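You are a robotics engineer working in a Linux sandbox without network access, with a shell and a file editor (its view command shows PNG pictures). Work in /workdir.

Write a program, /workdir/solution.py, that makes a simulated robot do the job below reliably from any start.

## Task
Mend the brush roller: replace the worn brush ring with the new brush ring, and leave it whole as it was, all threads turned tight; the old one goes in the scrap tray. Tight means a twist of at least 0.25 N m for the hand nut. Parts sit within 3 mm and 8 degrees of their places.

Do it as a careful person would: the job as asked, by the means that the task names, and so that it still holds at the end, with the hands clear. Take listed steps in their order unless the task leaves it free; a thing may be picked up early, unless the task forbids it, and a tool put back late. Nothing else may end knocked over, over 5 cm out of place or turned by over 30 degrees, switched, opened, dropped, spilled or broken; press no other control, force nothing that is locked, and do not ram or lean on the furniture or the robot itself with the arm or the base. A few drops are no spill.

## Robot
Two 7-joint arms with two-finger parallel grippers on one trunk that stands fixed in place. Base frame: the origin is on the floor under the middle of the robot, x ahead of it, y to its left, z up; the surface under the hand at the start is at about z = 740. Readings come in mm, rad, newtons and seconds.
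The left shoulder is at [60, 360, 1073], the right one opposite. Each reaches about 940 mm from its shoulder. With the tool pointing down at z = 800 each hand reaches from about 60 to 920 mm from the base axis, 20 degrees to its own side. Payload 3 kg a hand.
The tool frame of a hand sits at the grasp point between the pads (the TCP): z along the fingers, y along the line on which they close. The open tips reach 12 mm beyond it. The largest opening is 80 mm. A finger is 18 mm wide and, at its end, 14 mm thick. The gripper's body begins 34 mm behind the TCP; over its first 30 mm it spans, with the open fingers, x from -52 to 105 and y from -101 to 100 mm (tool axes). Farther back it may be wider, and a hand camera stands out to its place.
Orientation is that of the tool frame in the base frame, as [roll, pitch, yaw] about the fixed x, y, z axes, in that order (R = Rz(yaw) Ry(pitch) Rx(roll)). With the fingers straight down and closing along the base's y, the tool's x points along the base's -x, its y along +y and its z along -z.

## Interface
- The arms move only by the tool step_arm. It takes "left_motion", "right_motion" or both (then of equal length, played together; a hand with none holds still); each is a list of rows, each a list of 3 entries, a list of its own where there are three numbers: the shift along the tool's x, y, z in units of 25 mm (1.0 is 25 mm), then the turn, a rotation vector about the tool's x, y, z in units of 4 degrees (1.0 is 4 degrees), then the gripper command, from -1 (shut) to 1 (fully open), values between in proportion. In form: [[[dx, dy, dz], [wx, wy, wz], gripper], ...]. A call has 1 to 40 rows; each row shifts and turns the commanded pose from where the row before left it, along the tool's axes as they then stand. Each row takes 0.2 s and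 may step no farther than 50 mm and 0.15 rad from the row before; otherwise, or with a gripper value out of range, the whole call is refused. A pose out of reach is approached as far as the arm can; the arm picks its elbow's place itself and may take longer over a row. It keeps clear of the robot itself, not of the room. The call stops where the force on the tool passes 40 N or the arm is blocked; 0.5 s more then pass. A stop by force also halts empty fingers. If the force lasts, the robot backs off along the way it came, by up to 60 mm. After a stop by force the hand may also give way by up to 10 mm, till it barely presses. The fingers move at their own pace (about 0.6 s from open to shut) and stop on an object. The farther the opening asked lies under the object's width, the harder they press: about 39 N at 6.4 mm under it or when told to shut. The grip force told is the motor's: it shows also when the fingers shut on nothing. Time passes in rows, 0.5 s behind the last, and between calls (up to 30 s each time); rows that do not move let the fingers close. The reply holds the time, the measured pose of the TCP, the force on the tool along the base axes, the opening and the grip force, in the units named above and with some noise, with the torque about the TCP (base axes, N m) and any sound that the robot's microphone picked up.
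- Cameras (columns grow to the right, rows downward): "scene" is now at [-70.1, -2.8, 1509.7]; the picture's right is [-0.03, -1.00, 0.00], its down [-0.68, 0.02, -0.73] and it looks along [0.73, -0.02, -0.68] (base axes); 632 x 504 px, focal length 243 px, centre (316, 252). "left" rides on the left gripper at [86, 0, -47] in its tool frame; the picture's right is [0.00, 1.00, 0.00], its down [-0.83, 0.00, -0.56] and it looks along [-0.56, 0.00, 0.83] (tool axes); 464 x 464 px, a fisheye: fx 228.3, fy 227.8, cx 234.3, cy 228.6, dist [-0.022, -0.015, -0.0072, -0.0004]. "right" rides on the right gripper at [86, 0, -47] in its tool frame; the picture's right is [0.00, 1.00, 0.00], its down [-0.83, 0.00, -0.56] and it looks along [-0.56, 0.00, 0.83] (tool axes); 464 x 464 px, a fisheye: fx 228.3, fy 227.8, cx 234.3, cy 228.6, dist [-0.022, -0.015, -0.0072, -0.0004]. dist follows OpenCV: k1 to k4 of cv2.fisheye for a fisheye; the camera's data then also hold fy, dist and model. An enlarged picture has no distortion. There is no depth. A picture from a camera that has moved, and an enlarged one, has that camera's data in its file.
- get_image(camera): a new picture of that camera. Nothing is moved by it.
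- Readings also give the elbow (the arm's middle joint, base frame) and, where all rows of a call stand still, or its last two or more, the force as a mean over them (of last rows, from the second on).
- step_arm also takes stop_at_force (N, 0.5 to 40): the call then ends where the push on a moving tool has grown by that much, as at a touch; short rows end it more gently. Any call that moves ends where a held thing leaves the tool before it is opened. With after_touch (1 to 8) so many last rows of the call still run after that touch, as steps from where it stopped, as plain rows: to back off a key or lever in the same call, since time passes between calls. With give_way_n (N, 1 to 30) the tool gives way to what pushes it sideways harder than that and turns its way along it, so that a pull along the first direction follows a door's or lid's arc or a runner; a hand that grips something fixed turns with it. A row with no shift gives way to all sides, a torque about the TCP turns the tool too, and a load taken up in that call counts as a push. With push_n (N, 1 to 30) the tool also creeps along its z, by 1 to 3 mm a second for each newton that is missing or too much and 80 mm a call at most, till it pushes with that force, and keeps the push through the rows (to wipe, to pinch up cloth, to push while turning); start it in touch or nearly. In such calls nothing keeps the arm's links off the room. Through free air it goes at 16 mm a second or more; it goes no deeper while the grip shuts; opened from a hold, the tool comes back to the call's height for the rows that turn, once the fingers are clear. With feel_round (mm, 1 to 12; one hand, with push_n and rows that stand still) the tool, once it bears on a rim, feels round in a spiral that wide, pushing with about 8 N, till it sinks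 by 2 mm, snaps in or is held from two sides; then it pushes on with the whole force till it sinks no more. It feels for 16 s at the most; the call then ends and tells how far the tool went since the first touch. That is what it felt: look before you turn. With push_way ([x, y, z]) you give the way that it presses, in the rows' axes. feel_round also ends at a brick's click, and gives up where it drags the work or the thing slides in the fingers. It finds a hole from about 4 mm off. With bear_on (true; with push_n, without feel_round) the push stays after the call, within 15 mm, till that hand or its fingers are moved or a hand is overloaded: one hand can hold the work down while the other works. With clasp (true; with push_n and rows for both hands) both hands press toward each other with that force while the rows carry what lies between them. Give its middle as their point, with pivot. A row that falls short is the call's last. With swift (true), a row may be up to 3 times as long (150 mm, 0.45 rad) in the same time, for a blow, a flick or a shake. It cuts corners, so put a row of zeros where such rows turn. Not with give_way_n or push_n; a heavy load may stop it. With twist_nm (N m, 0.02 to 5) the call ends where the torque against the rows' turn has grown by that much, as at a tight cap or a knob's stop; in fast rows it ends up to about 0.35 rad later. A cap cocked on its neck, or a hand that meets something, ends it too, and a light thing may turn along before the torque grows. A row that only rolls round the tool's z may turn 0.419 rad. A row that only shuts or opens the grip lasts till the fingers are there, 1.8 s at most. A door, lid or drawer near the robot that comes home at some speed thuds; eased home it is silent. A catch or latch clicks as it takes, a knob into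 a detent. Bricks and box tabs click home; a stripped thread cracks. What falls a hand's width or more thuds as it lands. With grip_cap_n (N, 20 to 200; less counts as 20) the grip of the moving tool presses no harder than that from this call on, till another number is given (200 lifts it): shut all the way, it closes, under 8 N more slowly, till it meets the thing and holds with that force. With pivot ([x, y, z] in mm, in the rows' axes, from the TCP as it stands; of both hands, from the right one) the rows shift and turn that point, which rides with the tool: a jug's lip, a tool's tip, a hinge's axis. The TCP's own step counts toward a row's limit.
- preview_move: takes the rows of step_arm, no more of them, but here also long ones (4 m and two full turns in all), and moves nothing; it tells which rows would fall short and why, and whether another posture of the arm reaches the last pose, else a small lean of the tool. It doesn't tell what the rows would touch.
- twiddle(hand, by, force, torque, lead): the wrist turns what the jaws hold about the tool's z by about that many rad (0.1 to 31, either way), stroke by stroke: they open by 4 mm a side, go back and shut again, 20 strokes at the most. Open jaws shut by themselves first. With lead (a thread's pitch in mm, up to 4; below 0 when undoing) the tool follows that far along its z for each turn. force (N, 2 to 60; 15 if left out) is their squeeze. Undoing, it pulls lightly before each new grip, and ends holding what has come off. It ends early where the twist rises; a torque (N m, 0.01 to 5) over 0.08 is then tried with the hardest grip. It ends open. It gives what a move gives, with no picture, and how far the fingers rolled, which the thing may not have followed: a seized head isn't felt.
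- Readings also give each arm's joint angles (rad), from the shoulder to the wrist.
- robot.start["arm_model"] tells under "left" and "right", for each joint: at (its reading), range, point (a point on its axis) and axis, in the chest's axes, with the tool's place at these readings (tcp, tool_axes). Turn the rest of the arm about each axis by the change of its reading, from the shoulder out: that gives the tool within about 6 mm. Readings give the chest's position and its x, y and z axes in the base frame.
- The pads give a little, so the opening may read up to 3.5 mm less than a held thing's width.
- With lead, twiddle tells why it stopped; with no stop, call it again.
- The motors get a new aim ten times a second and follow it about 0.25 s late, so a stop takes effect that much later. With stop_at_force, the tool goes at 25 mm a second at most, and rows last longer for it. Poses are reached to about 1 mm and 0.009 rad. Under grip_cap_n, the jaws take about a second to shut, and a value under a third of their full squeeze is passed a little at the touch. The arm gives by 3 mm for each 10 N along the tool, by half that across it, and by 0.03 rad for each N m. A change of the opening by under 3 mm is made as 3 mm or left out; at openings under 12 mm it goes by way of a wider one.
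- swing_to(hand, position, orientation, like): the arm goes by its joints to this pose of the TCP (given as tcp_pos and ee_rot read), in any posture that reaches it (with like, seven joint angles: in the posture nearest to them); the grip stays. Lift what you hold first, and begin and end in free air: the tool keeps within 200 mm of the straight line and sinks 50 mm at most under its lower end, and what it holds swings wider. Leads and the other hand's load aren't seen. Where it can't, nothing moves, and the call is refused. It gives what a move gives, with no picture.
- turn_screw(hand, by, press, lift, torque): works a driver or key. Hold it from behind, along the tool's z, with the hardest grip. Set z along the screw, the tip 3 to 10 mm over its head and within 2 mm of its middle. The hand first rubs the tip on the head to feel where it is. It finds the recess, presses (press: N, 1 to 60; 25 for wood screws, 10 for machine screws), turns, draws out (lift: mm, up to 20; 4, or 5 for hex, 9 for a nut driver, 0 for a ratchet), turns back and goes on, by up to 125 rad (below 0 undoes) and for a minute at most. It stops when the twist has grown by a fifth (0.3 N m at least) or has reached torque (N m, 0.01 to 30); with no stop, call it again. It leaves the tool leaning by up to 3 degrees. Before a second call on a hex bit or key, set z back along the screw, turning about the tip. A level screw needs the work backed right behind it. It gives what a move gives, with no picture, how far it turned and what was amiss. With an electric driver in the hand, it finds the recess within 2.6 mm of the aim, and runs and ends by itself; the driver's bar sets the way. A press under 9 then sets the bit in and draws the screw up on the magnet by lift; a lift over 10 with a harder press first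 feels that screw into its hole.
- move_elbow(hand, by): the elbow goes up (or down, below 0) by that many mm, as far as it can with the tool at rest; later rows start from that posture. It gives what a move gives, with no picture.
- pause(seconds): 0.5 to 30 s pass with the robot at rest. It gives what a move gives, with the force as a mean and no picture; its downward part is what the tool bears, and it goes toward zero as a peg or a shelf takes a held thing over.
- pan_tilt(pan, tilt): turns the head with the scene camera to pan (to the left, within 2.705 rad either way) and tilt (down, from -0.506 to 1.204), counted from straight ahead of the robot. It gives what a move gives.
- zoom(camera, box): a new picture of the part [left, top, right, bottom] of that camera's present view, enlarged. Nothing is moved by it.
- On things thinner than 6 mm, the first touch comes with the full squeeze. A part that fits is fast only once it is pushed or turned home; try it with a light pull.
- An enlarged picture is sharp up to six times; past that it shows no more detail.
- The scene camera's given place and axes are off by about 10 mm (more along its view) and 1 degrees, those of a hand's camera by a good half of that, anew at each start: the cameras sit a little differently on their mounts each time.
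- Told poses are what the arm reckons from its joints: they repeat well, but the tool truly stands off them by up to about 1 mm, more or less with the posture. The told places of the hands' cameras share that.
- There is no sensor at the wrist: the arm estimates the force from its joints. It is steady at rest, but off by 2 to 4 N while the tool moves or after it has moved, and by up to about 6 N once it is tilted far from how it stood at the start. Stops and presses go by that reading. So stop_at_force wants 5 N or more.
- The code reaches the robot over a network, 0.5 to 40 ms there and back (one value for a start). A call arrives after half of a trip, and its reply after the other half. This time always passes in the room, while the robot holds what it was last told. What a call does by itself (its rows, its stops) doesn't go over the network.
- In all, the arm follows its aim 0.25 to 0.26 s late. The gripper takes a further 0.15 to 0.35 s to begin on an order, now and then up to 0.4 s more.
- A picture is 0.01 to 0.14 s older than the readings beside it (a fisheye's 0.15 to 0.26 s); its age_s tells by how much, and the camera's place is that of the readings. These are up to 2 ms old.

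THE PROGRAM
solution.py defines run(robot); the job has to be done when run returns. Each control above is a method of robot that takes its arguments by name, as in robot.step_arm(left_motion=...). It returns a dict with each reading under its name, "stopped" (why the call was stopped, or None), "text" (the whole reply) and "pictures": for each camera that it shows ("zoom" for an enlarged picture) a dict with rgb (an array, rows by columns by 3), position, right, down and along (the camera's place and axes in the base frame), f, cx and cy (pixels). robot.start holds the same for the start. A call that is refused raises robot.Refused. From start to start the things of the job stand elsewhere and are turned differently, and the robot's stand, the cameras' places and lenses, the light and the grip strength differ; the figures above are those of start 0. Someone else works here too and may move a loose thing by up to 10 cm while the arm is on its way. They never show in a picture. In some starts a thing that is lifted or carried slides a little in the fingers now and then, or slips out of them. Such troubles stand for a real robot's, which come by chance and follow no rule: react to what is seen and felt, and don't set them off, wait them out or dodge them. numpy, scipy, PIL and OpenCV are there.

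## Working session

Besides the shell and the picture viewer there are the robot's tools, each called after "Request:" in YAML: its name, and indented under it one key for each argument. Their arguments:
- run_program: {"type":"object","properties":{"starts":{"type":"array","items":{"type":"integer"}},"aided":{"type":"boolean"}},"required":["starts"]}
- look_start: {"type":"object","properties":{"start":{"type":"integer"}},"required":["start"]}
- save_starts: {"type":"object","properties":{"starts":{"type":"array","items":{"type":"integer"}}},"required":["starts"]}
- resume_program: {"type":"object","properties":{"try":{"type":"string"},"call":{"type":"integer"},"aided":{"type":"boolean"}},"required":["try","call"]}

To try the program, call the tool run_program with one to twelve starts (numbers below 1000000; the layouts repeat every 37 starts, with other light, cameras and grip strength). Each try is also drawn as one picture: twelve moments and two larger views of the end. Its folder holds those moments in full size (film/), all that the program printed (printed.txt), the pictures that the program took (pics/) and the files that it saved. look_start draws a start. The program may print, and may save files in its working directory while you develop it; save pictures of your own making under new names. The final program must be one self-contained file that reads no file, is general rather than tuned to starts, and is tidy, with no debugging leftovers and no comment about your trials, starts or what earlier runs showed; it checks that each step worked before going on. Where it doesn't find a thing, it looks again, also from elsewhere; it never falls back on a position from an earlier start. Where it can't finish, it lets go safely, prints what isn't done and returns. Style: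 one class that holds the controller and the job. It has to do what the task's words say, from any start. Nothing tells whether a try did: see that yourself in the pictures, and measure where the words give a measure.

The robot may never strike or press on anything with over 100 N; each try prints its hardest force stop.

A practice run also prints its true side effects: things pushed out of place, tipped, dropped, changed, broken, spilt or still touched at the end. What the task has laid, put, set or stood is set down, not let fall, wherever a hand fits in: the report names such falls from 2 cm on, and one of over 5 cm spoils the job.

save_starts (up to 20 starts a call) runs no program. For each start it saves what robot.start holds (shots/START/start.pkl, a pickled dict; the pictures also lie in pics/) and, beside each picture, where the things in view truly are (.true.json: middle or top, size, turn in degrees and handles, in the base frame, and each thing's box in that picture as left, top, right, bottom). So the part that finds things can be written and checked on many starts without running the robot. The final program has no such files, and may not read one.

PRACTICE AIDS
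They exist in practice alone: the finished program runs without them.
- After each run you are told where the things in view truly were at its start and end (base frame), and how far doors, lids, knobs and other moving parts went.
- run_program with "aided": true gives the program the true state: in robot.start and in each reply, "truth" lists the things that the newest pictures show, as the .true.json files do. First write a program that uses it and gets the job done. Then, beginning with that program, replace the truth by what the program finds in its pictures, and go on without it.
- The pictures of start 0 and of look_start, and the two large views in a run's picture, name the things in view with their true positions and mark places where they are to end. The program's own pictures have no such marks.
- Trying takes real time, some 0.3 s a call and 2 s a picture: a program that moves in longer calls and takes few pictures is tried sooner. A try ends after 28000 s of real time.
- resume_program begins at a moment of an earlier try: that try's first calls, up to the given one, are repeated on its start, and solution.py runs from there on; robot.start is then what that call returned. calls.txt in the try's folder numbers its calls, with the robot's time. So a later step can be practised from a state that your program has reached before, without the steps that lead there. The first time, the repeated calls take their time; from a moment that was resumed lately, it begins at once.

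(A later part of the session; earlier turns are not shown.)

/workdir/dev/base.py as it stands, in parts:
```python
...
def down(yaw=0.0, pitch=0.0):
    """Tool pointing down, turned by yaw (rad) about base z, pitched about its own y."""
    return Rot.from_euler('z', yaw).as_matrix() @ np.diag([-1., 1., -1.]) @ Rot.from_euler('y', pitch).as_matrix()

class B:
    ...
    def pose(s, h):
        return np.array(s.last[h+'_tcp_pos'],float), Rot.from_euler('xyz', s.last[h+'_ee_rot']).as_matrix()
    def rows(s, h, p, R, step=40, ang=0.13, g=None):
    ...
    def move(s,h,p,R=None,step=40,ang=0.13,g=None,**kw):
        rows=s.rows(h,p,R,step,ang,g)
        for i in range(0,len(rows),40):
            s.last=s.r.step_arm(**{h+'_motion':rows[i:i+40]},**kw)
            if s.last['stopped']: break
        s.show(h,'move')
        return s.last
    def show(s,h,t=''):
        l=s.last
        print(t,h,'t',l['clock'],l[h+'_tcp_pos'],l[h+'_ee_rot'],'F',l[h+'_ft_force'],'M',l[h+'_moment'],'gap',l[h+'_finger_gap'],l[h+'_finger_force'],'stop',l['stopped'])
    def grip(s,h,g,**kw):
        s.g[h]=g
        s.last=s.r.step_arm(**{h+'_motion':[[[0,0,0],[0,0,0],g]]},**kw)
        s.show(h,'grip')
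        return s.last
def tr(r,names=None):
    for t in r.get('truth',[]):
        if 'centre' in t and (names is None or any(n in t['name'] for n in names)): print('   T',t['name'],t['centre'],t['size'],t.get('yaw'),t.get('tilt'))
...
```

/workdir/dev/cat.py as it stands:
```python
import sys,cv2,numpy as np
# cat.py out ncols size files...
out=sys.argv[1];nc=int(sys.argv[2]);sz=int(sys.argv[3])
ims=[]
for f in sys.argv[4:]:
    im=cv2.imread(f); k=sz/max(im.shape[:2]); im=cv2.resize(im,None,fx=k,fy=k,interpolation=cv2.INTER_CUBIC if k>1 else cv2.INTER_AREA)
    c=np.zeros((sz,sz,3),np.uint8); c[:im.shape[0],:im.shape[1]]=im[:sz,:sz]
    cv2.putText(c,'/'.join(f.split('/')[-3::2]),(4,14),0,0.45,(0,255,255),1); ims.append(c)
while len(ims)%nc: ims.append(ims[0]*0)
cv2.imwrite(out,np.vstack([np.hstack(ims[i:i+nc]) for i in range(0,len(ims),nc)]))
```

View /workdir/v.png

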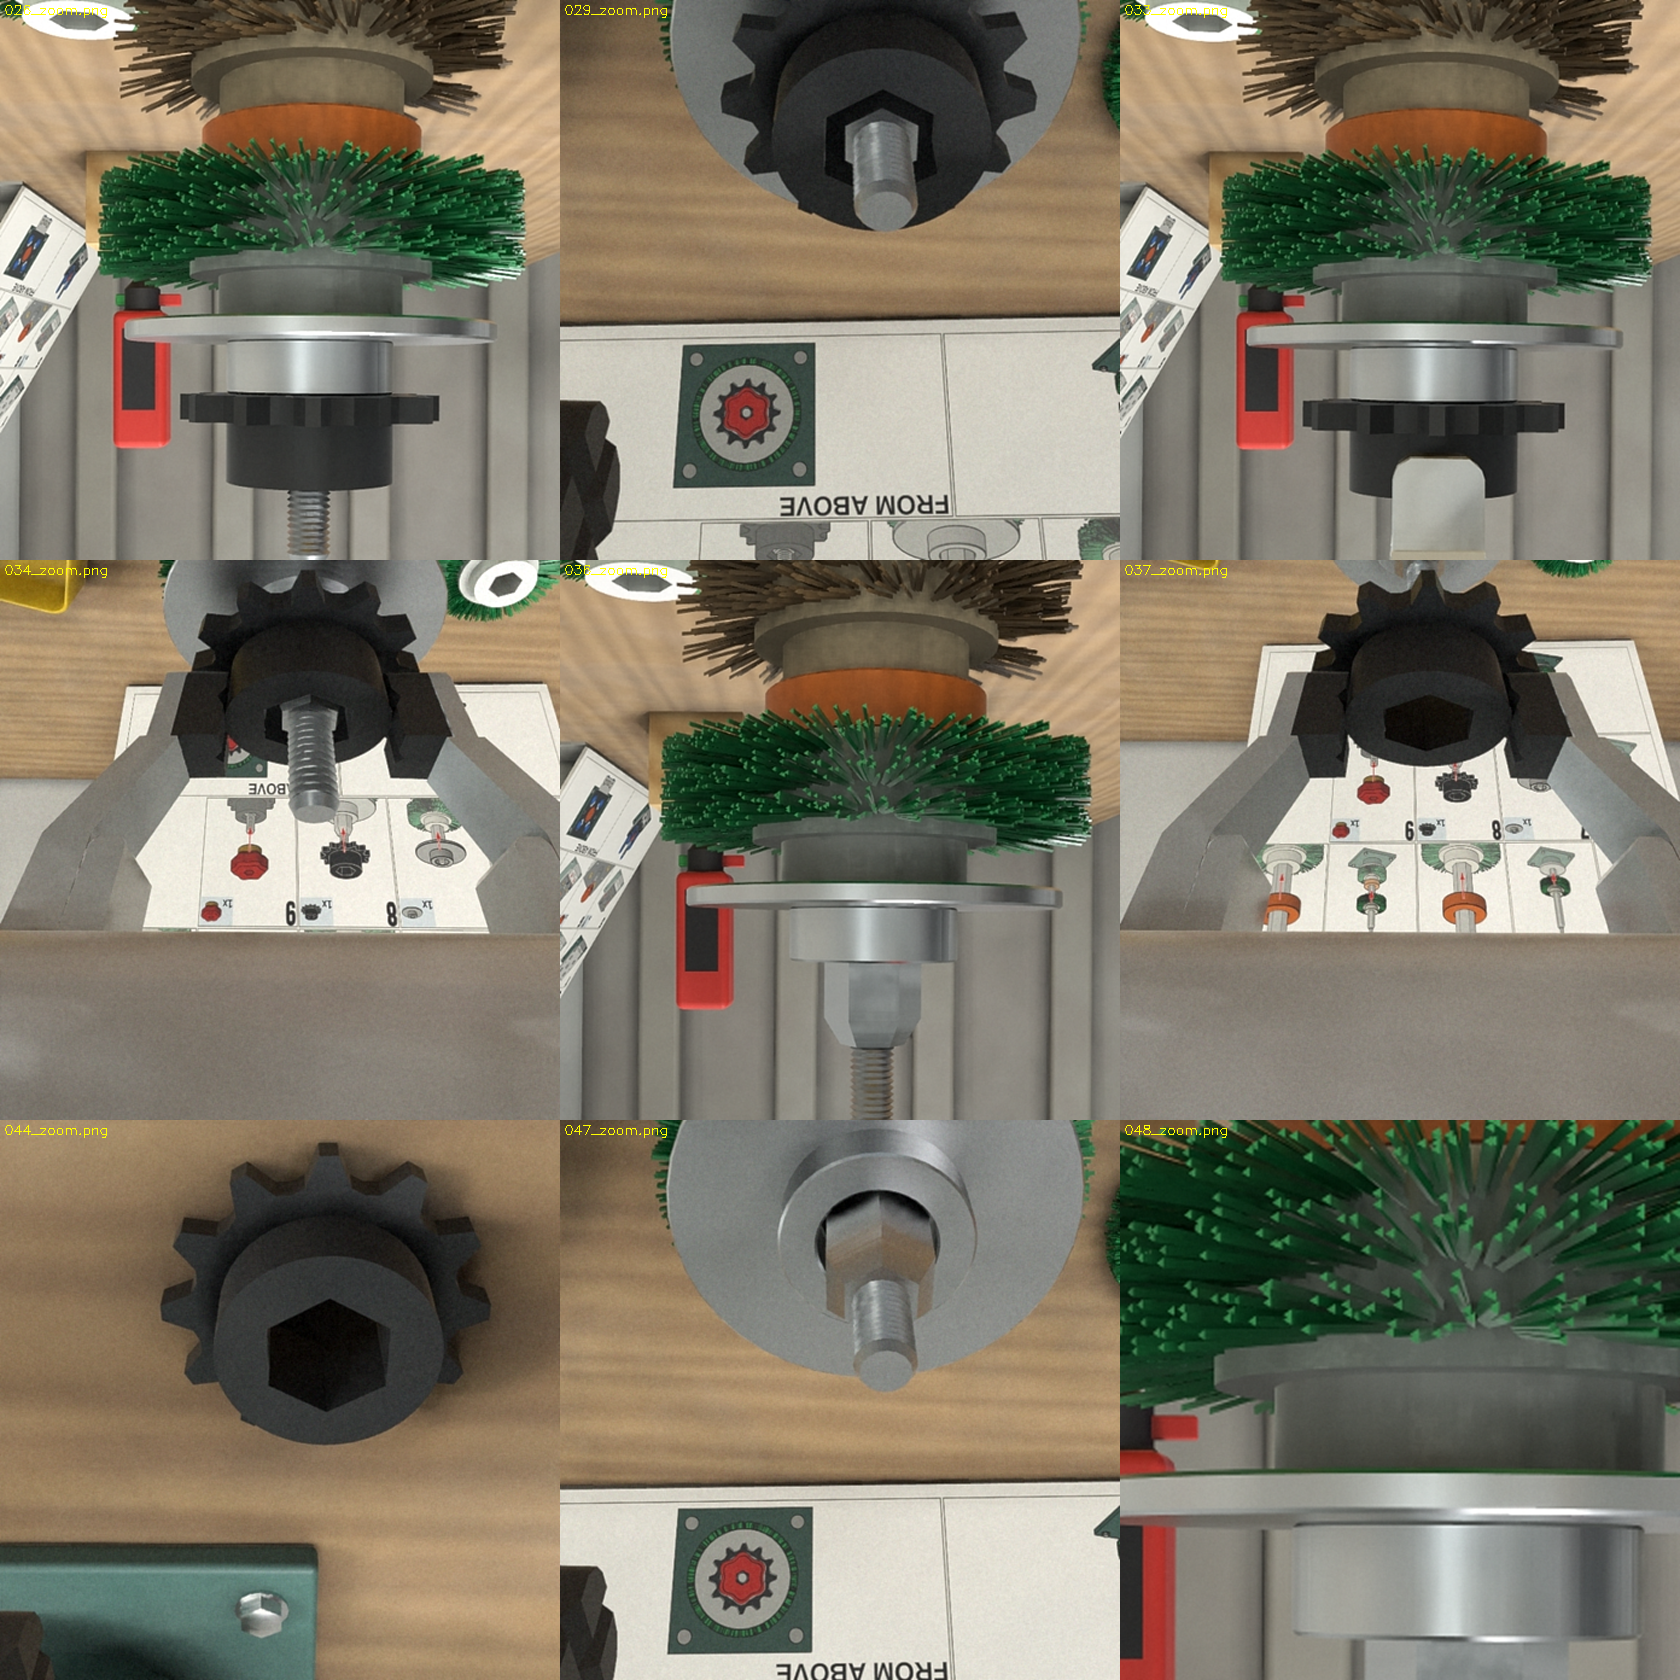

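```bash
cd /workdir; tail -3 runs/007_start0/calls.txt; cat dev/base.py > solution.py; cat >> solution.py <<'E'
def run(robot):
    b=B(robot); b.g['left']=0.6
    R=Rot.from_euler('z',np.pi/2).as_matrix()@down(0,-0.97)
    b.move('right',[647,-120,1010],R)
    r=robot.zoom(camera='right',box=[184,178,284,278])
    b.move('left',[690,40,1000],down(),g=-1)
    b.move('right',[647,-150,1080],R)
    r=robot.zoom(camera='right',box=[154,148,314,308]); b.last=robot.pause(seconds=0.5); b.show('left')
E
```

```text
39 242.3 s step_arm
40 242.4 s zoom
41 242.4 s zoom
```

Request:
resume_program:
  try: "runs/007_start0"
  call: 39
  aided: true

```text
start 0: the program ran to its end; ended at 248 s after 6 calls; force stops 0; side effects: none; picture: runs/008_start0/film.png
truly, at the start (base frame, mm): brush ring middle [647.0, 40.0, 790.0], turned -90.0 degrees; brush ring middle [732.0, 191.0, 756.0], turned 142.0 degrees; brush ring middle [647.0, 40.0, 878.0], turned -90.0 degrees; end disc middle [647.0, 40.0, 902.0], turned -90.0 degrees; sprocket middle [647.0, 40.0, 920.0], turned -90.0 degrees; hand nut middle [647.0, 40.0, 941.0], turned -90.0 degrees; worn brush ring middle [647.0, 40.0, 834.0], turned -90.0 degrees; scrap tray top [665.0, -179.0, 744.0], turned -111.0 degrees; soft finger middle [666.0, 508.0, 797.0], turned -90.0 degrees; scrap tray middle [665.0, -179.0, 757.0], turned -111.0 degrees
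truly, at the end (base frame, mm): brush ring middle [647.0, 40.0, 790.0], turned -90.0 degrees; spacer middle [647.0, 40.0, 812.0], turned -90.0 degrees; brush ring middle [732.0, 191.0, 756.0], turned 142.0 degrees; brush ring middle [647.0, 40.0, 878.0], turned -90.0 degrees; end disc middle [647.0, 40.0, 902.0], turned -90.0 degrees; sprocket middle [521.0, 100.0, 750.0], turned -90.0 degrees; hand nut middle [521.0, 199.0, 751.0], turned -91.0 degrees; worn brush ring middle [647.0, 40.0, 834.0], turned -90.0 degrees; scrap tray top [665.0, -179.0, 744.0], turned -111.0 degrees; scrap tray middle [665.0, -179.0, 757.0], turned -111.0 degrees; leaflet middle [979.0, 86.0, 873.0], turned -89.0 degrees
move right t 244.0 [646.9, -119.5, 1009.9] [3.14, 0.971, -1.572] F [0.1, -0.9, 1.9] M [-0.43, 0.1, -0.14] gap 80.0 0.1 stop None
move left t 245.5 [689.8, 39.6, 999.9] [3.138, 0.0, 3.14] F [0.7, 0.0, -1.0] M [-0.16, 0.14, -0.16] gap 0.0 30.2 stop None
move right t 247.2 [646.8, -150.3, 1080.1] [3.14, 0.971, -1.572] F [0.2, 1.1, 2.0] M [-0.58, 0.16, -0.24] gap 80.0 0.0 stop None
 left t 248.2 [689.8, 39.6, 999.9] [3.138, 0.0, 3.14] F [1.6, 0.0, -1.6] M [-0.24, 0.3, -0.07] gap 0.0 30.2 stop None
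```

```bash
cd /workdir; cat > dev/grid.py <<'E'
import sys,json,cv2,numpy as np
# draw base-frame grid in plane y=Y
def grid(f,Y,x0,z0):
    im=cv2.imread(f); c=json.load(open(f[:-4]+'.json')); im=cv2.resize(im,None,fx=2,fy=2,interpolation=cv2.INTER_CUBIC)
    def P(p):
        d=np.array(p)-c['position']; z=d@c['along']
        return (int(2*(c['cx']+c['f']*(d@c['right'])/z)),int(2*(c['cy']+c['f']*(d@c['down'])/z)))
    for x in range(-200,201,10):
        cv2.line(im,P([x0+x,Y,z0-150]),P([x0+x,Y,z0+150]),(0,255,255) if x%50==0 else (160,160,0),1)
        if x%20==0: q=P([x0+x,Y,z0]);cv2.putText(im,str(x),(q[0],20),0,0.45,(0,0,255),1)
    for z in range(-150,151,10):
        cv2.line(im,P([x0-200,Y,z0+z]),P([x0+200,Y,z0+z]),(0,255,255) if z%50==0 else (160,160,0),1)
        q=P([x0,Y,z0+z]);cv2.putText(im,str(z0+z),(2,q[1]),0,0.45,(0,0,255),1)
    return im
import glob
fs=sorted(glob.glob('runs/008_start0/pics/*zoom.png'))[-2:]
cv2.imwrite('v.png',np.hstack([grid(fs[0],40,647,900),grid(fs[1],30,690,1000)]))
E
python3 dev/grid.py
```

```text
(no output)
```

View /workdir/v.png

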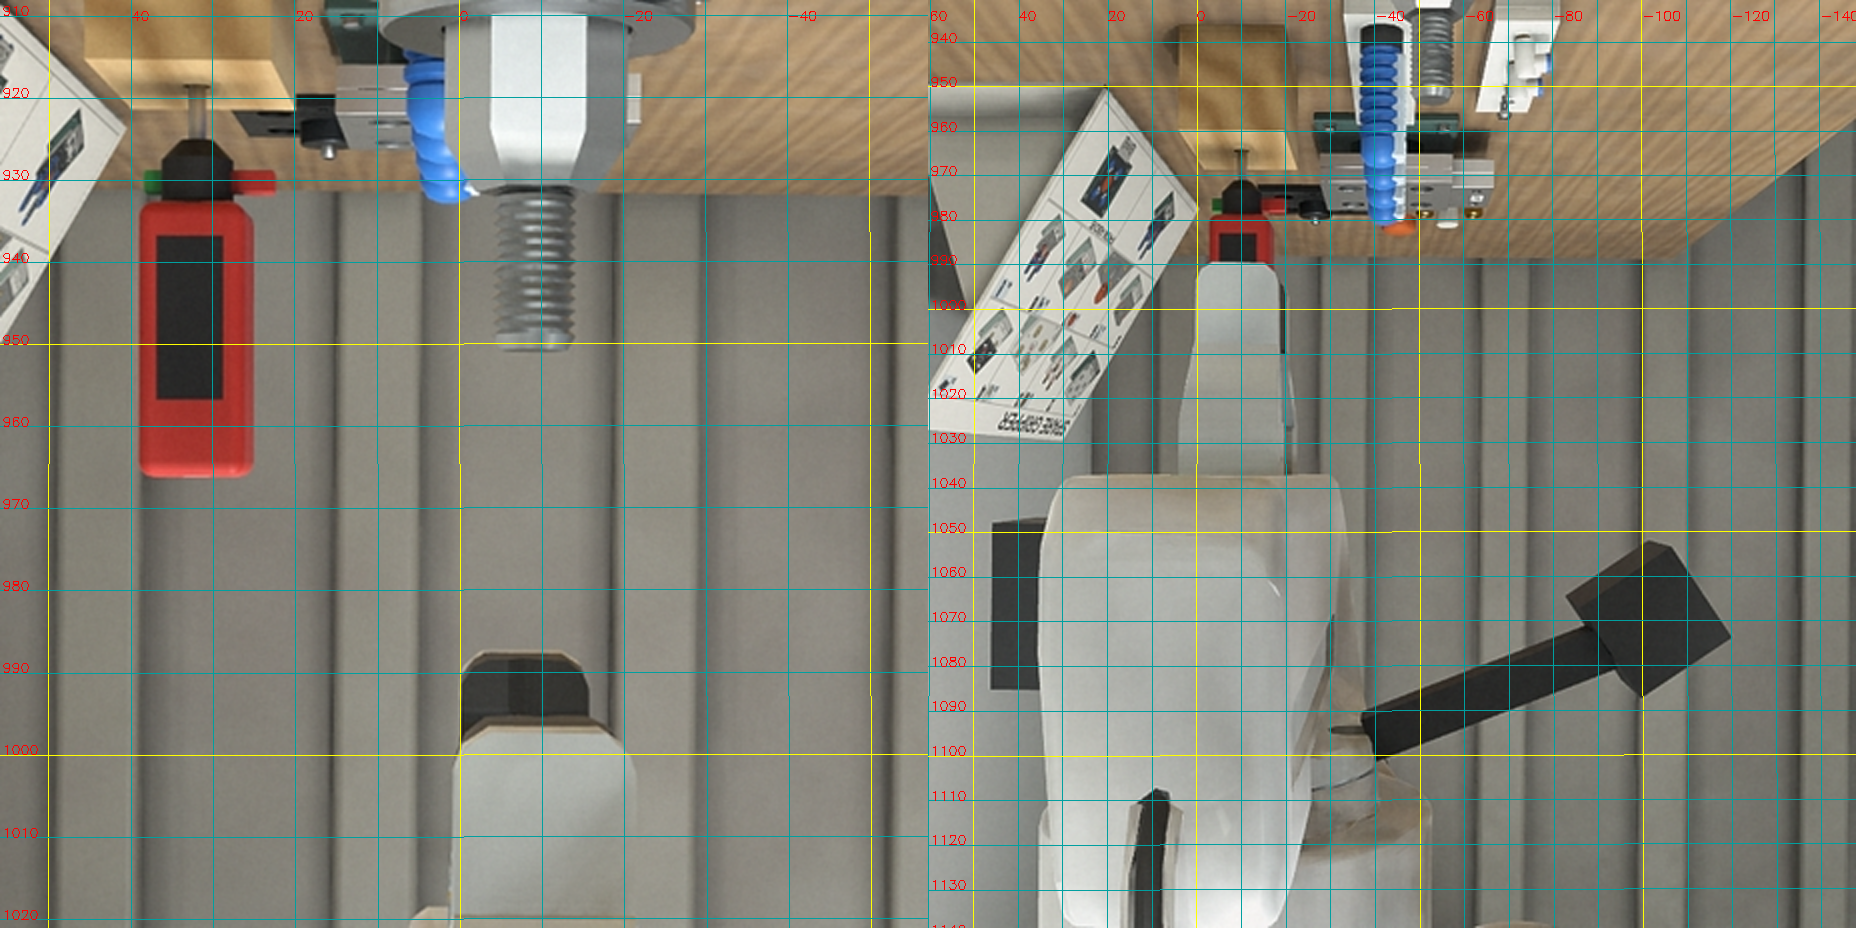

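```bash
cd /workdir
cat > dev/kin.py <<'E'
import numpy as np, pickle
from scipy.spatial.transform import Rotation as Rot
class Arm:
    def __init__(s,start,h):
        m=start['arm_model'][h]; c=np.array(start['chest position']); A=np.array(start['chest axes']).T
        s.at=np.array(m['at']); s.lim=np.array(m['range'])
        s.pt=np.array(m['point'])@A.T+c; s.ax=np.array(m['axis'])@A.T; s.ax/=np.linalg.norm(s.ax,axis=1)[:,None]
        s.p0=A@m['tcp']+c; s.R0=A@np.array(m['tool_axes']).T
    def fk(s,q):
        R=np.eye(3);t=np.zeros(3);P=[];Ax=[]
        for i in range(7):
            P.append(R@s.pt[i]+t);Ax.append(R@s.ax[i])
            Ri=Rot.from_rotvec(s.ax[i]*(q[i]-s.at[i])).as_matrix()
            t=t+R@(s.pt[i]-Ri@s.pt[i]);R=R@Ri
        return R@s.p0+t,R@s.R0,np.array(P),np.array(Ax)
    def ik(s,p,R,q,it=60,rest=None):
        q=np.array(q,float)
        for k in range(it):
            pc,Rc,P,Ax=s.fk(q)
            e=np.r_[(p-pc)/300,Rot.from_matrix(R@Rc.T).as_rotvec()]
            if np.linalg.norm(e)<1e-3 and (rest is None or k>25): return q,True
            J=np.vstack([np.cross(Ax,pc-P).T/300,Ax.T])
            Ji=J.T@np.linalg.inv(J@J.T+1e-3*np.eye(6))
            dq=Ji@e
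            if rest is not None and k<25: dq+=(np.eye(7)-Ji@J)@(rest-q)*0.2
            q=np.clip(q+dq*min(1,0.3/max(np.abs(dq).max(),1e-9)),s.lim[:,0]+.03,s.lim[:,1]-.03)
        return q,False
def tilted(phi,th):
    z=np.array([np.cos(phi)*np.sin(th),np.sin(phi)*np.sin(th),-np.cos(th)])
    x=np.array([np.cos(phi)*np.cos(th),np.sin(phi)*np.cos(th),np.sin(th)])
    return np.column_stack([x,np.cross(z,x),z])
if __name__=='__main__':
    np.set_printoptions(precision=2,suppress=True,linewidth=200)
    st=pickle.load(open('shots/0/start.pkl','rb'))
    a=Arm(st,'left')
    for pos in [(647,40,850),(797,90,850),(747,-60,980),(500,0,772),(500,250,772)]:
      print(pos)
      for ph in [-120,-90,-60,-30,0,30]:
        q=a.at.copy(); p0,R0,_,_=a.fk(q); R=tilted(np.radians(ph),np.radians(62))
        for t in np.linspace(0,1,12):
            Rt=tilted(np.radians(-180+(ph+180)*t),np.radians(62*t))
            q,ok=a.ik(p0+(np.array(pos)-p0)*t,Rt,q)
        p,Rc,P,Ax=a.fk(q)
        print('  ',ph,ok,q,'elbow',P[3].round(),'W',P[4].round(),'ax6',Ax[5])
    print(a.lim.T)
E
python3 dev/kin.py
python3 - <<'E'
import json,numpy as np
c=json.load(open('/workdir/start0/pics/000_scene.json'))
for u,v in [(100,357),(300,353),(480,349),(412,208),(200,215)]:
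    d=np.array(c['along'])+(u-c['cx'])/c['f']*np.array(c['right'])+(v-c['cy'])/c['f']*np.array(c['down'])
    print(np.array(c['position'])+d*(740-c['position'][2])/d[2])
E
```

```text
(647, 40, 850)
   -120 True [0.07 0.9  0.24 1.47 0.87 1.32 0.83] elbow [ 355.  319. 1208.] W [668. 207. 999.] ax6 [-0.41  0.64 -0.65]
   -90 True [0.04 0.7  0.31 1.84 1.35 0.86 0.75] elbow [ 323.  323. 1264.] W [ 587.  192. 1004.] ax6 [-0.73  0.32 -0.6 ]
   -60 True [0.09 0.62 0.36 1.96 2.12 0.53 0.42] elbow [ 303.  308. 1285.] W [ 543.  148. 1018.] ax6 [-0.89 -0.29 -0.36]
   -30 False [ 1.17  0.71 -0.66  1.98  2.83  0.53  0.58] elbow [ 207.  145. 1270.] W [ 494.   72. 1012.] ax6 [-0.69 -0.5  -0.53]
   0 True [ 1.63  1.35 -1.1   1.71  2.83 -0.01  1.71] elbow [ 114.   39. 1105.] W [458. -47. 936.] ax6 [-0.46  0.14 -0.87]
   30 False [ 1.27  1.4  -0.88  1.05  2.83 -0.55  1.79] elbow [ 216.   73. 1074.] W [ 518. -135.  934.] ax6 [-0.5  -0.03 -0.86]
(797, 90, 850)
   -120 False [-0.13  1.55  0.97  0.52 -0.    1.61  1.25] elbow [ 383.  333. 1033.] W [769. 285. 975.] ax6 [-0.05  0.56 -0.82]
   -90 True [0.01 1.07 0.26 1.18 1.04 1.05 1.06] elbow [ 376.  337. 1154.] W [720. 253. 985.] ax6 [-0.49  0.41 -0.77]
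   -60 True [0.   0.91 0.37 1.49 1.55 0.5  0.87] elbow [ 357.  329. 1205.] W [661. 192. 997.] ax6 [-0.74 -0.01 -0.67]
   -30 True [0.25 0.88 0.15 1.41 2.66 0.23 0.28] elbow [ 344.  276. 1210.] W [ 661.  141. 1022.] ax6 [-0.59 -0.77 -0.24]
   0 True [ 1.08  1.34 -0.92  1.18  2.83 -0.09  1.41] elbow [ 269.  110. 1098.] W [621.   3. 960.] ax6 [-0.46 -0.16 -0.87]
   30 False [ 0.55  1.47  0.25  0.51  1.74 -0.55  1.75] elbow [ 325.  176. 1025.] W [640. -48. 951.] ax6 [-0.54 -0.11 -0.84]
(747, -60, 980)
   -120 False [-0.    1.38  1.06  0.65  0.03  1.47  1.47] elbow [ 378.  288. 1094.] W [ 743.  144. 1083.] ax6 [ 0.15  0.46 -0.87]
   -90 True [0.19 0.82 0.3  1.33 1.09 0.89 1.25] elbow [ 335.  281. 1231.] W [ 664.  110. 1102.] ax6 [-0.32  0.44 -0.84]
   -60 True [0.24 0.72 0.41 1.51 1.54 0.29 1.12] elbow [ 310.  266. 1261.] W [ 596.   43. 1111.] ax6 [-0.59  0.15 -0.79]
   -30 True [ 0.79  0.79 -0.23  1.28  2.65 -0.02  0.69] elbow [ 271.  174. 1240.] W [ 588.  -33. 1137.] ax6 [-0.64 -0.52 -0.56]
   0 False [ 0.82  1.21 -0.1   0.62  2.11 -0.55  1.41] elbow [ 288.  128. 1109.] W [ 567. -147. 1091.] ax6 [-0.46 -0.16 -0.87]
   30 False [ 1.49  1.7  -1.96  1.51  1.32  0.88  2.05] elbow [ 162.   50. 1064.] W [ 521.  -45. 1192.] ax6 [-0.11  0.92  0.38]
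(500, 0, 772)
   -120 True [0.12 0.79 0.33 1.94 1.06 1.01 0.56] elbow [ 335.  300. 1239.] W [533. 152. 935.] ax6 [-0.61  0.64 -0.47]
   -90 True [0.09 0.7  0.41 2.14 1.74 0.74 0.32] elbow [ 318.  304. 1266.] W [472. 144. 943.] ax6 [-0.95  0.15 -0.28]
   -60 True [ 0.23  0.63  0.34  2.24  2.59  0.73 -0.02] elbow [ 296.  276. 1283.] W [430. 123. 947.] ax6 [-0.86 -0.51  0.01]
   -30 False [ 0.67  0.57  0.04  2.32  2.83  0.84 -0.09] elbow [ 245.  208. 1295.] W [373.  88. 943.] ax6 [-0.85 -0.53 -0.05]
   0 False [ 2.01  1.54 -1.01  1.86  2.83 -0.12  2.05] elbow [ -13.   43. 1040.] W [298. -78. 833.] ax6 [-0.41  0.49 -0.77]
   30 False [ 1.61  1.46 -0.82  1.32  2.83 -0.55  2.05] elbow [ 107.   37. 1053.] W [ 356. -174.  835.] ax6 [-0.58  0.23 -0.78]
(500, 250, 772)
   -120 True [-0.12  0.69  0.06  2.07  0.83  1.3   0.36] elbow [ 323.  386. 1265.] W [545. 390. 942.] ax6 [-0.73  0.61 -0.31]
   -90 True [-0.17  0.57  0.09  2.32  1.33  1.08  0.29] elbow [ 298.  393. 1294.] W [475. 393. 944.] ax6 [-0.96  0.13 -0.25]
   -60 True [-0.13  0.49  0.11  2.51  1.99  0.97  0.13] elbow [ 280.  380. 1313.] W [419. 367. 946.] ax6 [-0.89 -0.44 -0.11]
   -30 True [ 0.02  0.44  0.1   2.63  2.73  1.   -0.01] elbow [ 269.  348. 1323.] W [378. 321. 947.] ax6 [-0.5  -0.87  0.01]
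   0 False [-0.75  0.7   0.83  2.73  2.83  1.2  -0.54] elbow [ 282.  483. 1279.] W [333. 299. 936.] ax6 [-0.26 -0.84  0.48]
   30 False [ 1.84  1.49 -0.95  2.17  2.83 -0.13  2.05] elbow [  41.   35. 1051.] W [359.  83. 827.] ax6 [-0.62  0.37 -0.69]
[[-2.86 -1.73 -2.86  0.1  -2.86 -0.58 -3.65]
 [ 2.86  1.73  2.86  3.04  2.86  3.12  2.08]]
[287.85962148 672.42294304 740.        ]
[281.58075847  38.01960313 740.        ]
[ 277.11153007 -547.0481922   740.        ]
[1111.68354661 -592.6223713   740.        ]
[1077.06153475  607.33248703  740.        ]
```

```bash
cd /workdir; cat >> dev/base.py <<'E'
def tilted(phi,th):
    phi=np.radians(phi);th=np.radians(th)
    z=np.array([np.cos(phi)*np.sin(th),np.sin(phi)*np.sin(th),-np.cos(th)])
    x=np.array([np.cos(phi)*np.cos(th),np.sin(phi)*np.cos(th),np.sin(th)])
    return np.column_stack([x,np.cross(z,x),z])
def tcp(G,R,g=4): return np.array(G,float)-g*R[:,2]
def err(b,h,p,R):
    p0,R0=b.pose(h); print('   err',(p0-p).round(2),np.degrees(Rot.from_matrix(R0@R.T).as_rotvec()).round(2))
E
cat dev/base.py > solution.py; cat >> solution.py <<'E'
def run(robot):
    b=B(robot); b.g['left']=0.6
    b.move('right',[647,-170,1000],None)
    R=tilted(-90,50)
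    b.move('left',tcp([647,40,1020],R),R)
    P=tcp([647,40,1000],R)
    b.move('left',P,R); err(b,'left',P,R)
    for i in range(3):
        b.last=robot.step_arm(left_motion=[[[0,0,0],[0,0,0],0.6]]); err(b,'left',P,R)
    for d in [0.2,0.2,0.2,0.2,0.2,-0.2,-0.2,-0.2,-0.2,-0.2,2,-2,2,-2,20,-20,20,-20]:
        b.last=robot.step_arm(left_motion=[[[0,d/25,0],[0,0,0],0.6]]); print(d,end=''); err(b,'left',P,R)
    for d in [0.2,0.2,0.2,-0.2,-0.2,-0.2,2,-2]:
        b.last=robot.step_arm(left_motion=[[[0,0,0],[0,0,d/4],0.6]]); print(d,end=''); err(b,'left',P,R)
    for i in range(4):
        b.last=robot.step_arm(left_motion=b.rows('left',P,R)); err(b,'left',P,R)
    robot.get_image(camera='left')
E
```

```text
(no output)
```

Request:
resume_program:
  try: "runs/007_start0"
  call: 39
  aided: true

```text
start 0: the program ran to its end; ended at 272 s after 37 calls; force stops 0; side effects: none; picture: runs/009_start0/film.png
truly, at the start (base frame, mm): brush ring middle [647.0, 40.0, 790.0], turned -90.0 degrees; brush ring middle [732.0, 191.0, 756.0], turned 142.0 degrees; brush ring middle [647.0, 40.0, 878.0], turned -90.0 degrees; end disc middle [647.0, 40.0, 902.0], turned -90.0 degrees; sprocket middle [647.0, 40.0, 920.0], turned -90.0 degrees; hand nut middle [647.0, 40.0, 941.0], turned -90.0 degrees; worn brush ring middle [647.0, 40.0, 834.0], turned -90.0 degrees; scrap tray top [665.0, -179.0, 744.0], turned -111.0 degrees; soft finger middle [666.0, 508.0, 797.0], turned -90.0 degrees; scrap tray middle [665.0, -179.0, 757.0], turned -111.0 degrees
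truly, at the end (base frame, mm): brush ring middle [647.0, 40.0, 790.0], turned -90.0 degrees; spacer middle [647.0, 40.0, 812.0], turned -90.0 degrees; brush ring middle [732.0, 191.0, 756.0], turned 142.0 degrees; spacer middle [647.0, 40.0, 856.0], turned -90.0 degrees; brush ring middle [647.0, 40.0, 878.0], turned -90.0 degrees; end disc middle [647.0, 40.0, 902.0], turned -90.0 degrees; sprocket middle [521.0, 100.0, 750.0], turned -90.0 degrees; hand nut middle [521.0, 199.0, 751.0], turned -91.0 degrees; worn brush ring middle [647.0, 40.0, 834.0], turned -90.0 degrees; scrap tray top [665.0, -179.0, 744.0], turned -111.0 degrees; scrap tray middle [665.0, -179.0, 757.0], turned -111.0 degrees; leaflet middle [979.0, 86.0, 873.0], turned -89.0 degrees
move right t 243.5 [646.4, -169.6, 999.3] [3.14, 0.968, -1.573] F [0.7, 0.0, 2.7] M [-0.5, 0.21, -0.09] gap 80.0 0.0 stop None
move left t 246.8 [646.7, 42.4, 1022.7] [3.136, -0.868, -1.562] F [0.0, 0.2, -1.5] M [-0.33, 0.03, -0.11] gap 64.0 0.0 stop None
move left t 247.7 [647.2, 42.7, 1002.3] [-3.133, -0.876, -1.574] F [0.5, -0.5, 1.1] M [-0.01, -0.12, -0.01] gap 64.0 0.1 stop None
   err [ 0.2  -0.36 -0.27] [-0.19 -0.32  0.19]
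   err [ 0.1  -0.46  0.03] [-0.19 -0.32  0.08]
   err [ 0.1  -0.46  0.03] [-0.19 -0.32  0.08]
   err [ 0.1  -0.46  0.03] [-0.19 -0.32  0.08]
0.2   err [ 0.1  -0.46  0.03] [-0.19 -0.32  0.08]
0.2   err [ 0.1  -0.46  0.03] [-0.19 -0.32  0.08]
0.2   err [-1.3  -0.36 -0.07] [-0.19 -0.32  0.08]
0.2   err [-1.2  -0.36 -0.07] [-0.19 -0.32  0.08]
0.2   err [-1.3  -0.46 -0.07] [-0.19 -0.32  0.08]
-0.2   err [-1.2  -0.36 -0.07] [-0.19 -0.32  0.08]
-0.2   err [-1.3  -0.36 -0.07] [-0.19 -0.32  0.08]
-0.2   err [-1.2  -0.36 -0.07] [-0.19 -0.32  0.08]
-0.2   err [-1.3  -0.36 -0.07] [-0.19 -0.32  0.08]
-0.2   err [ 0.3  -0.66  0.13] [-0.19 -0.32  0.08]
2   err [-2.   -0.36 -0.17] [-0.19 -0.32  0.08]
-2   err [ 0.3  -0.46  0.43] [-0.19 -0.32  0.08]
2   err [-2.   -0.36  0.43] [-0.19 -0.39  0.17]
-2   err [ 0.1  -0.36  0.33] [-0.19 -0.32  0.08]
20   err [-19.6   -0.06   0.23] [-0.31 -0.39  0.17]
-20   err [-0.1  -0.26  1.03] [-0.19 -0.24 -0.01]
20   err [-20.     0.14  -0.17] [-0.19 -0.24  0.11]
-20   err [-0.1  -0.16  1.13] [-0.13 -0.13 -0.14]
0.2   err [ 0.   -0.06  0.43] [-0.19 -0.21  0.06]
0.2   err [ 0.   -0.06  0.43] [-0.2  -0.72 -0.53]
0.2   err [ 0.   -0.06  0.33] [-0.2  -0.72 -0.41]
-0.2   err [ 0.   -0.06  0.43] [-0.2  -0.72 -0.41]
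-0.2   err [ 0.1  -0.06  0.63] [-0.19 -0.2  -0.45]
-0.2   err [0.   0.04 0.23] [-0.19 -0.21  0.06]
2   err [ 0.   -0.16  0.53] [-0.24 -1.71 -1.52]
-2   err [0.   0.04 0.23] [-0.19 -0.24 -0.12]
   err [ 0.1  -0.06  0.53] [-0.19  0.21 -0.14]
   err [ 0.1  -0.06 -0.57] [ 0.32 -0.32 -0.15]
   err [ 0.   -0.26  0.53] [-0.08  0.21  0.37]
   err [ 0.   -0.16 -0.37] [-0.19  0.21 -0.2 ]
```

```bash
cd /workdir; cat $(ls -d runs/* | tail -1)/printed.txt
```

```text
move right t 243.5 [646.4, -169.6, 999.3] [3.14, 0.968, -1.573] F [0.7, 0.0, 2.7] M [-0.5, 0.21, -0.09] gap 80.0 0.0 stop None
move left t 246.8 [646.7, 42.4, 1022.7] [3.136, -0.868, -1.562] F [0.0, 0.2, -1.5] M [-0.33, 0.03, -0.11] gap 64.0 0.0 stop None
move left t 247.7 [647.2, 42.7, 1002.3] [-3.133, -0.876, -1.574] F [0.5, -0.5, 1.1] M [-0.01, -0.12, -0.01] gap 64.0 0.1 stop None
   err [ 0.2  -0.36 -0.27] [-0.19 -0.32  0.19]
   err [ 0.1  -0.46  0.03] [-0.19 -0.32  0.08]
   err [ 0.1  -0.46  0.03] [-0.19 -0.32  0.08]
   err [ 0.1  -0.46  0.03] [-0.19 -0.32  0.08]
0.2   err [ 0.1  -0.46  0.03] [-0.19 -0.32  0.08]
0.2   err [ 0.1  -0.46  0.03] [-0.19 -0.32  0.08]
0.2   err [-1.3  -0.36 -0.07] [-0.19 -0.32  0.08]
0.2   err [-1.2  -0.36 -0.07] [-0.19 -0.32  0.08]
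0.2   err [-1.3  -0.46 -0.07] [-0.19 -0.32  0.08]
-0.2   err [-1.2  -0.36 -0.07] [-0.19 -0.32  0.08]
-0.2   err [-1.3  -0.36 -0.07] [-0.19 -0.32  0.08]
-0.2   err [-1.2  -0.36 -0.07] [-0.19 -0.32  0.08]
-0.2   err [-1.3  -0.36 -0.07] [-0.19 -0.32  0.08]
-0.2   err [ 0.3  -0.66  0.13] [-0.19 -0.32  0.08]
2   err [-2.   -0.36 -0.17] [-0.19 -0.32  0.08]
-2   err [ 0.3  -0.46  0.43] [-0.19 -0.32  0.08]
2   err [-2.   -0.36  0.43] [-0.19 -0.39  0.17]
-2   err [ 0.1  -0.36  0.33] [-0.19 -0.32  0.08]
20   err [-19.6   -0.06   0.23] [-0.31 -0.39  0.17]
-20   err [-0.1  -0.26  1.03] [-0.19 -0.24 -0.01]
20   err [-20.     0.14  -0.17] [-0.19 -0.24  0.11]
-20   err [-0.1  -0.16  1.13] [-0.13 -0.13 -0.14]
0.2   err [ 0.   -0.06  0.43] [-0.19 -0.21  0.06]
0.2   err [ 0.   -0.06  0.43] [-0.2  -0.72 -0.53]
0.2   err [ 0.   -0.06  0.33] [-0.2  -0.72 -0.41]
-0.2   err [ 0.   -0.06  0.43] [-0.2  -0.72 -0.41]
-0.2   err [ 0.1  -0.06  0.63] [-0.19 -0.2  -0.45]
-0.2   err [0.   0.04 0.23] [-0.19 -0.21  0.06]
2   err [ 0.   -0.16  0.53] [-0.24 -1.71 -1.52]
-2   err [0.   0.04 0.23] [-0.19 -0.24 -0.12]
   err [ 0.1  -0.06  0.53] [-0.19  0.21 -0.14]
   err [ 0.1  -0.06 -0.57] [ 0.32 -0.32 -0.15]
   err [ 0.   -0.26  0.53] [-0.08  0.21  0.37]
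   err [ 0.   -0.16 -0.37] [-0.19  0.21 -0.2 ]
```

```bash
cd /workdir; cat dev/base.py > solution.py; cat >> solution.py <<'E'
def take(b,robot,top,th,name,park,h,g):
    R=tilted(-90,th)
    b.move('left',tcp([647,40,1000],R),R,g=g)
    robot.zoom(camera='left',box=[174,240,294,360])
    b.move('left',tcp([647,40,top+20],R),R,stop_at_force=8)
    b.move('left',tcp([647,40,top+1.5],R),R,step=5,stop_at_force=8)
    b.grip('left',-1)
    r=robot.zoom(camera='left',box=[174,240,294,360]); tr(r,[name])
    r=robot.zoom(camera='right',box=[134,100,334,300])
    b.move('left',tcp([647,40,1000],R),R,step=10,stop_at_force=15)
    r=robot.zoom(camera='left',box=[174,240,294,360]); tr(r,[name])
    b.move('left',tcp([*park,1000],R),R)
    b.move('left',tcp([*park,740+h+15],R),R)
    b.move('left',tcp([*park,740+h-5],R),R,step=4,stop_at_force=6)
    b.grip('left',g)
    b.move('left',tcp([*park,740+h+60],R),R)
    r=robot.zoom(camera='left',box=[174,220,294,340]); tr(r,[name])
    b.move('left',tcp([*park,1000],R),R)
def run(robot):
    b=B(robot); b.g['left']=0.6
    R=Rot.from_euler('z',np.pi/2).as_matrix()@down(0,-0.97)
    b.move('right',[647,-170,1000],R)
    b.move('left',[647,40,1040],down())
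    take(b,robot,910,50,'disc',(520,-40),16,0.6)
    take(b,robot,894,50,'ring',(400,-140),32,0.6)
    take(b,robot,862,50,'spacer',(400,-30),12,0.8)
    take(b,robot,850,62,'worn',(400,70),32,0.6)
    robot.get_image(camera='left')
E
```

```text
(no output)
```

Request:
resume_program:
  try: "runs/007_start0"
  call: 39
  aided: true

```text
start 0: the program ran to its end; ended at 341 s after 67 calls; force stops 2, the hardest at 55 N; side effects: none; picture: runs/010_start0/film.png
truly, at the start (base frame, mm): brush ring middle [647.0, 40.0, 790.0], turned -90.0 degrees; brush ring middle [732.0, 191.0, 756.0], turned 142.0 degrees; brush ring middle [647.0, 40.0, 878.0], turned -90.0 degrees; end disc middle [647.0, 40.0, 902.0], turned -90.0 degrees; sprocket middle [647.0, 40.0, 920.0], turned -90.0 degrees; hand nut middle [647.0, 40.0, 941.0], turned -90.0 degrees; worn brush ring middle [647.0, 40.0, 834.0], turned -90.0 degrees; scrap tray top [665.0, -179.0, 744.0], turned -111.0 degrees; soft finger middle [666.0, 508.0, 797.0], turned -90.0 degrees; scrap tray middle [665.0, -179.0, 757.0], turned -111.0 degrees
truly, at the end (base frame, mm): brush ring middle [647.0, 40.0, 790.0], turned -90.0 degrees; spacer middle [647.0, 40.0, 812.0], turned -90.0 degrees; brush ring middle [732.0, 191.0, 756.0], turned 142.0 degrees; spacer middle [400.0, -32.0, 746.0], turned -91.0 degrees; brush ring middle [401.0, -140.0, 756.0], turned -91.0 degrees; end disc middle [521.0, -43.0, 748.0], turned -91.0 degrees; sprocket middle [521.0, 100.0, 750.0], turned -90.0 degrees; hand nut middle [521.0, 199.0, 751.0], turned -91.0 degrees; worn brush ring middle [400.0, 70.0, 756.0], turned -90.0 degrees; scrap tray top [665.0, -179.0, 744.0], turned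 -111.0 degrees; scrap tray middle [665.0, -179.0, 757.0], turned -111.0 degrees; leaflet middle [979.0, 86.0, 873.0], turned -89.0 degrees
0.51, 0.16, -0.16] gap 49.0 38.8 stop stopped in row 6 (left hand): the force on the tool changed by as much as was asked; the commanded pose now lies on the row's line, as far along as the tool got
grip left t 311.8 [400.0, -27.7, 755.4] [3.138, -0.871, -1.569] F [0.9, 0.6, -2.6] M [-0.5, 0.15, -0.17] gap 72.0 0.0 stop None
move left t 312.7 [399.4, -26.1, 814.9] [3.14, -0.871, -1.566] F [0.4, -0.6, -1.7] M [-0.22, 0.05, -0.24] gap 72.0 0.0 stop None
   T spacer [647.0, 40.0, 812.0] [50.0, 50.0, 12.0] -90.0 0
   T spacer [400.0, -32.0, 746.0] [50.0, 50.0, 12.0] -91.0 0
move left t 314.4 [399.7, -27.4, 1002.3] [-3.135, -0.871, -1.579] F [-1.3, 0.7, 0.5] M [-0.22, 0.04, 0.02] gap 72.0 0.1 stop None
move left t 316.6 [647.0, 44.7, 1000.6] [-3.139, -1.084, -1.571] F [1.5, -1.5, -1.2] M [-0.25, -0.03, -0.13] gap 64.0 0.0 stop None
move left t 322.3 [646.6, 42.9, 872.7] [-3.138, -1.084, -1.573] F [0.6, 0.8, -0.1] M [-0.31, 0.12, -0.09] gap 64.0 0.1 stop None
move left t 323.6 [646.6, 43.2, 853.7] [-3.138, -1.084, -1.573] F [0.2, -1.0, -0.6] M [-0.14, 0.02, -0.03] gap 64.0 0.0 stop None
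grip left t 325.3 [646.6, 43.2, 853.8] [-3.139, -1.084, -1.571] F [0.1, -1.1, -0.5] M [-0.14, 0.02, -0.03] gap 41.2 38.5 stop None
   T worn brush ring [647.0, 40.0, 834.0] [94.0, 94.0, 32.0] -90.0 0
move left t 331.7 [647.9, 42.8, 1001.4] [-3.14, -1.075, -1.578] F [0.4, -2.3, -1.3] M [-0.18, -0.13, -0.24] gap 41.2 39.1 stop None
   T worn brush ring [648.0, 40.0, 982.0] [94.0, 94.0, 32.0] -90.0 1
move left t 333.7 [399.6, 73.3, 1002.8] [3.138, -1.082, -1.564] F [-0.2, 0.8, -2.1] M [-0.34, 0.0, -0.12] gap 41.2 39.1 stop None
move left t 335.4 [399.1, 72.7, 789.3] [3.14, -1.085, -1.569] F [-0.6, -0.6, -0.3] M [-0.21, 0.14, 0.13] gap 41.2 38.9 stop None
move left t 337.1 [400.1, 73.1, 776.0] [3.138, -1.084, -1.569] F [0.5, -2.1, -0.5] M [-0.07, 0.0, -0.05] gap 41.2 38.9 stop stopped in row 6 (left hand): the force on the tool changed by as much as was asked; the commanded pose now lies on the row's line, as far along as the tool got
grip left t 338.2 [400.1, 73.1, 775.9] [3.138, -1.084, -1.569] F [0.4, -2.1, -0.4] M [-0.05, -0.01, -0.05] gap 64.2 0.0 stop None
move left t 339.2 [400.6, 73.8, 833.7] [3.136, -1.082, -1.567] F [0.4, -0.7, -1.3] M [-0.23, 0.0, -0.1] gap 64.2 0.2 stop None
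   T worn brush ring [400.0, 70.0, 756.0] [94.0, 94.0, 32.0] -90.0 0
move left t 340.7 [399.3, 72.9, 1001.5] [-3.135, -1.08, -1.574] F [0.5, -1.9, -1.5] M [-0.36, -0.09, -0.14] gap 64.2 0.2 stop None
```

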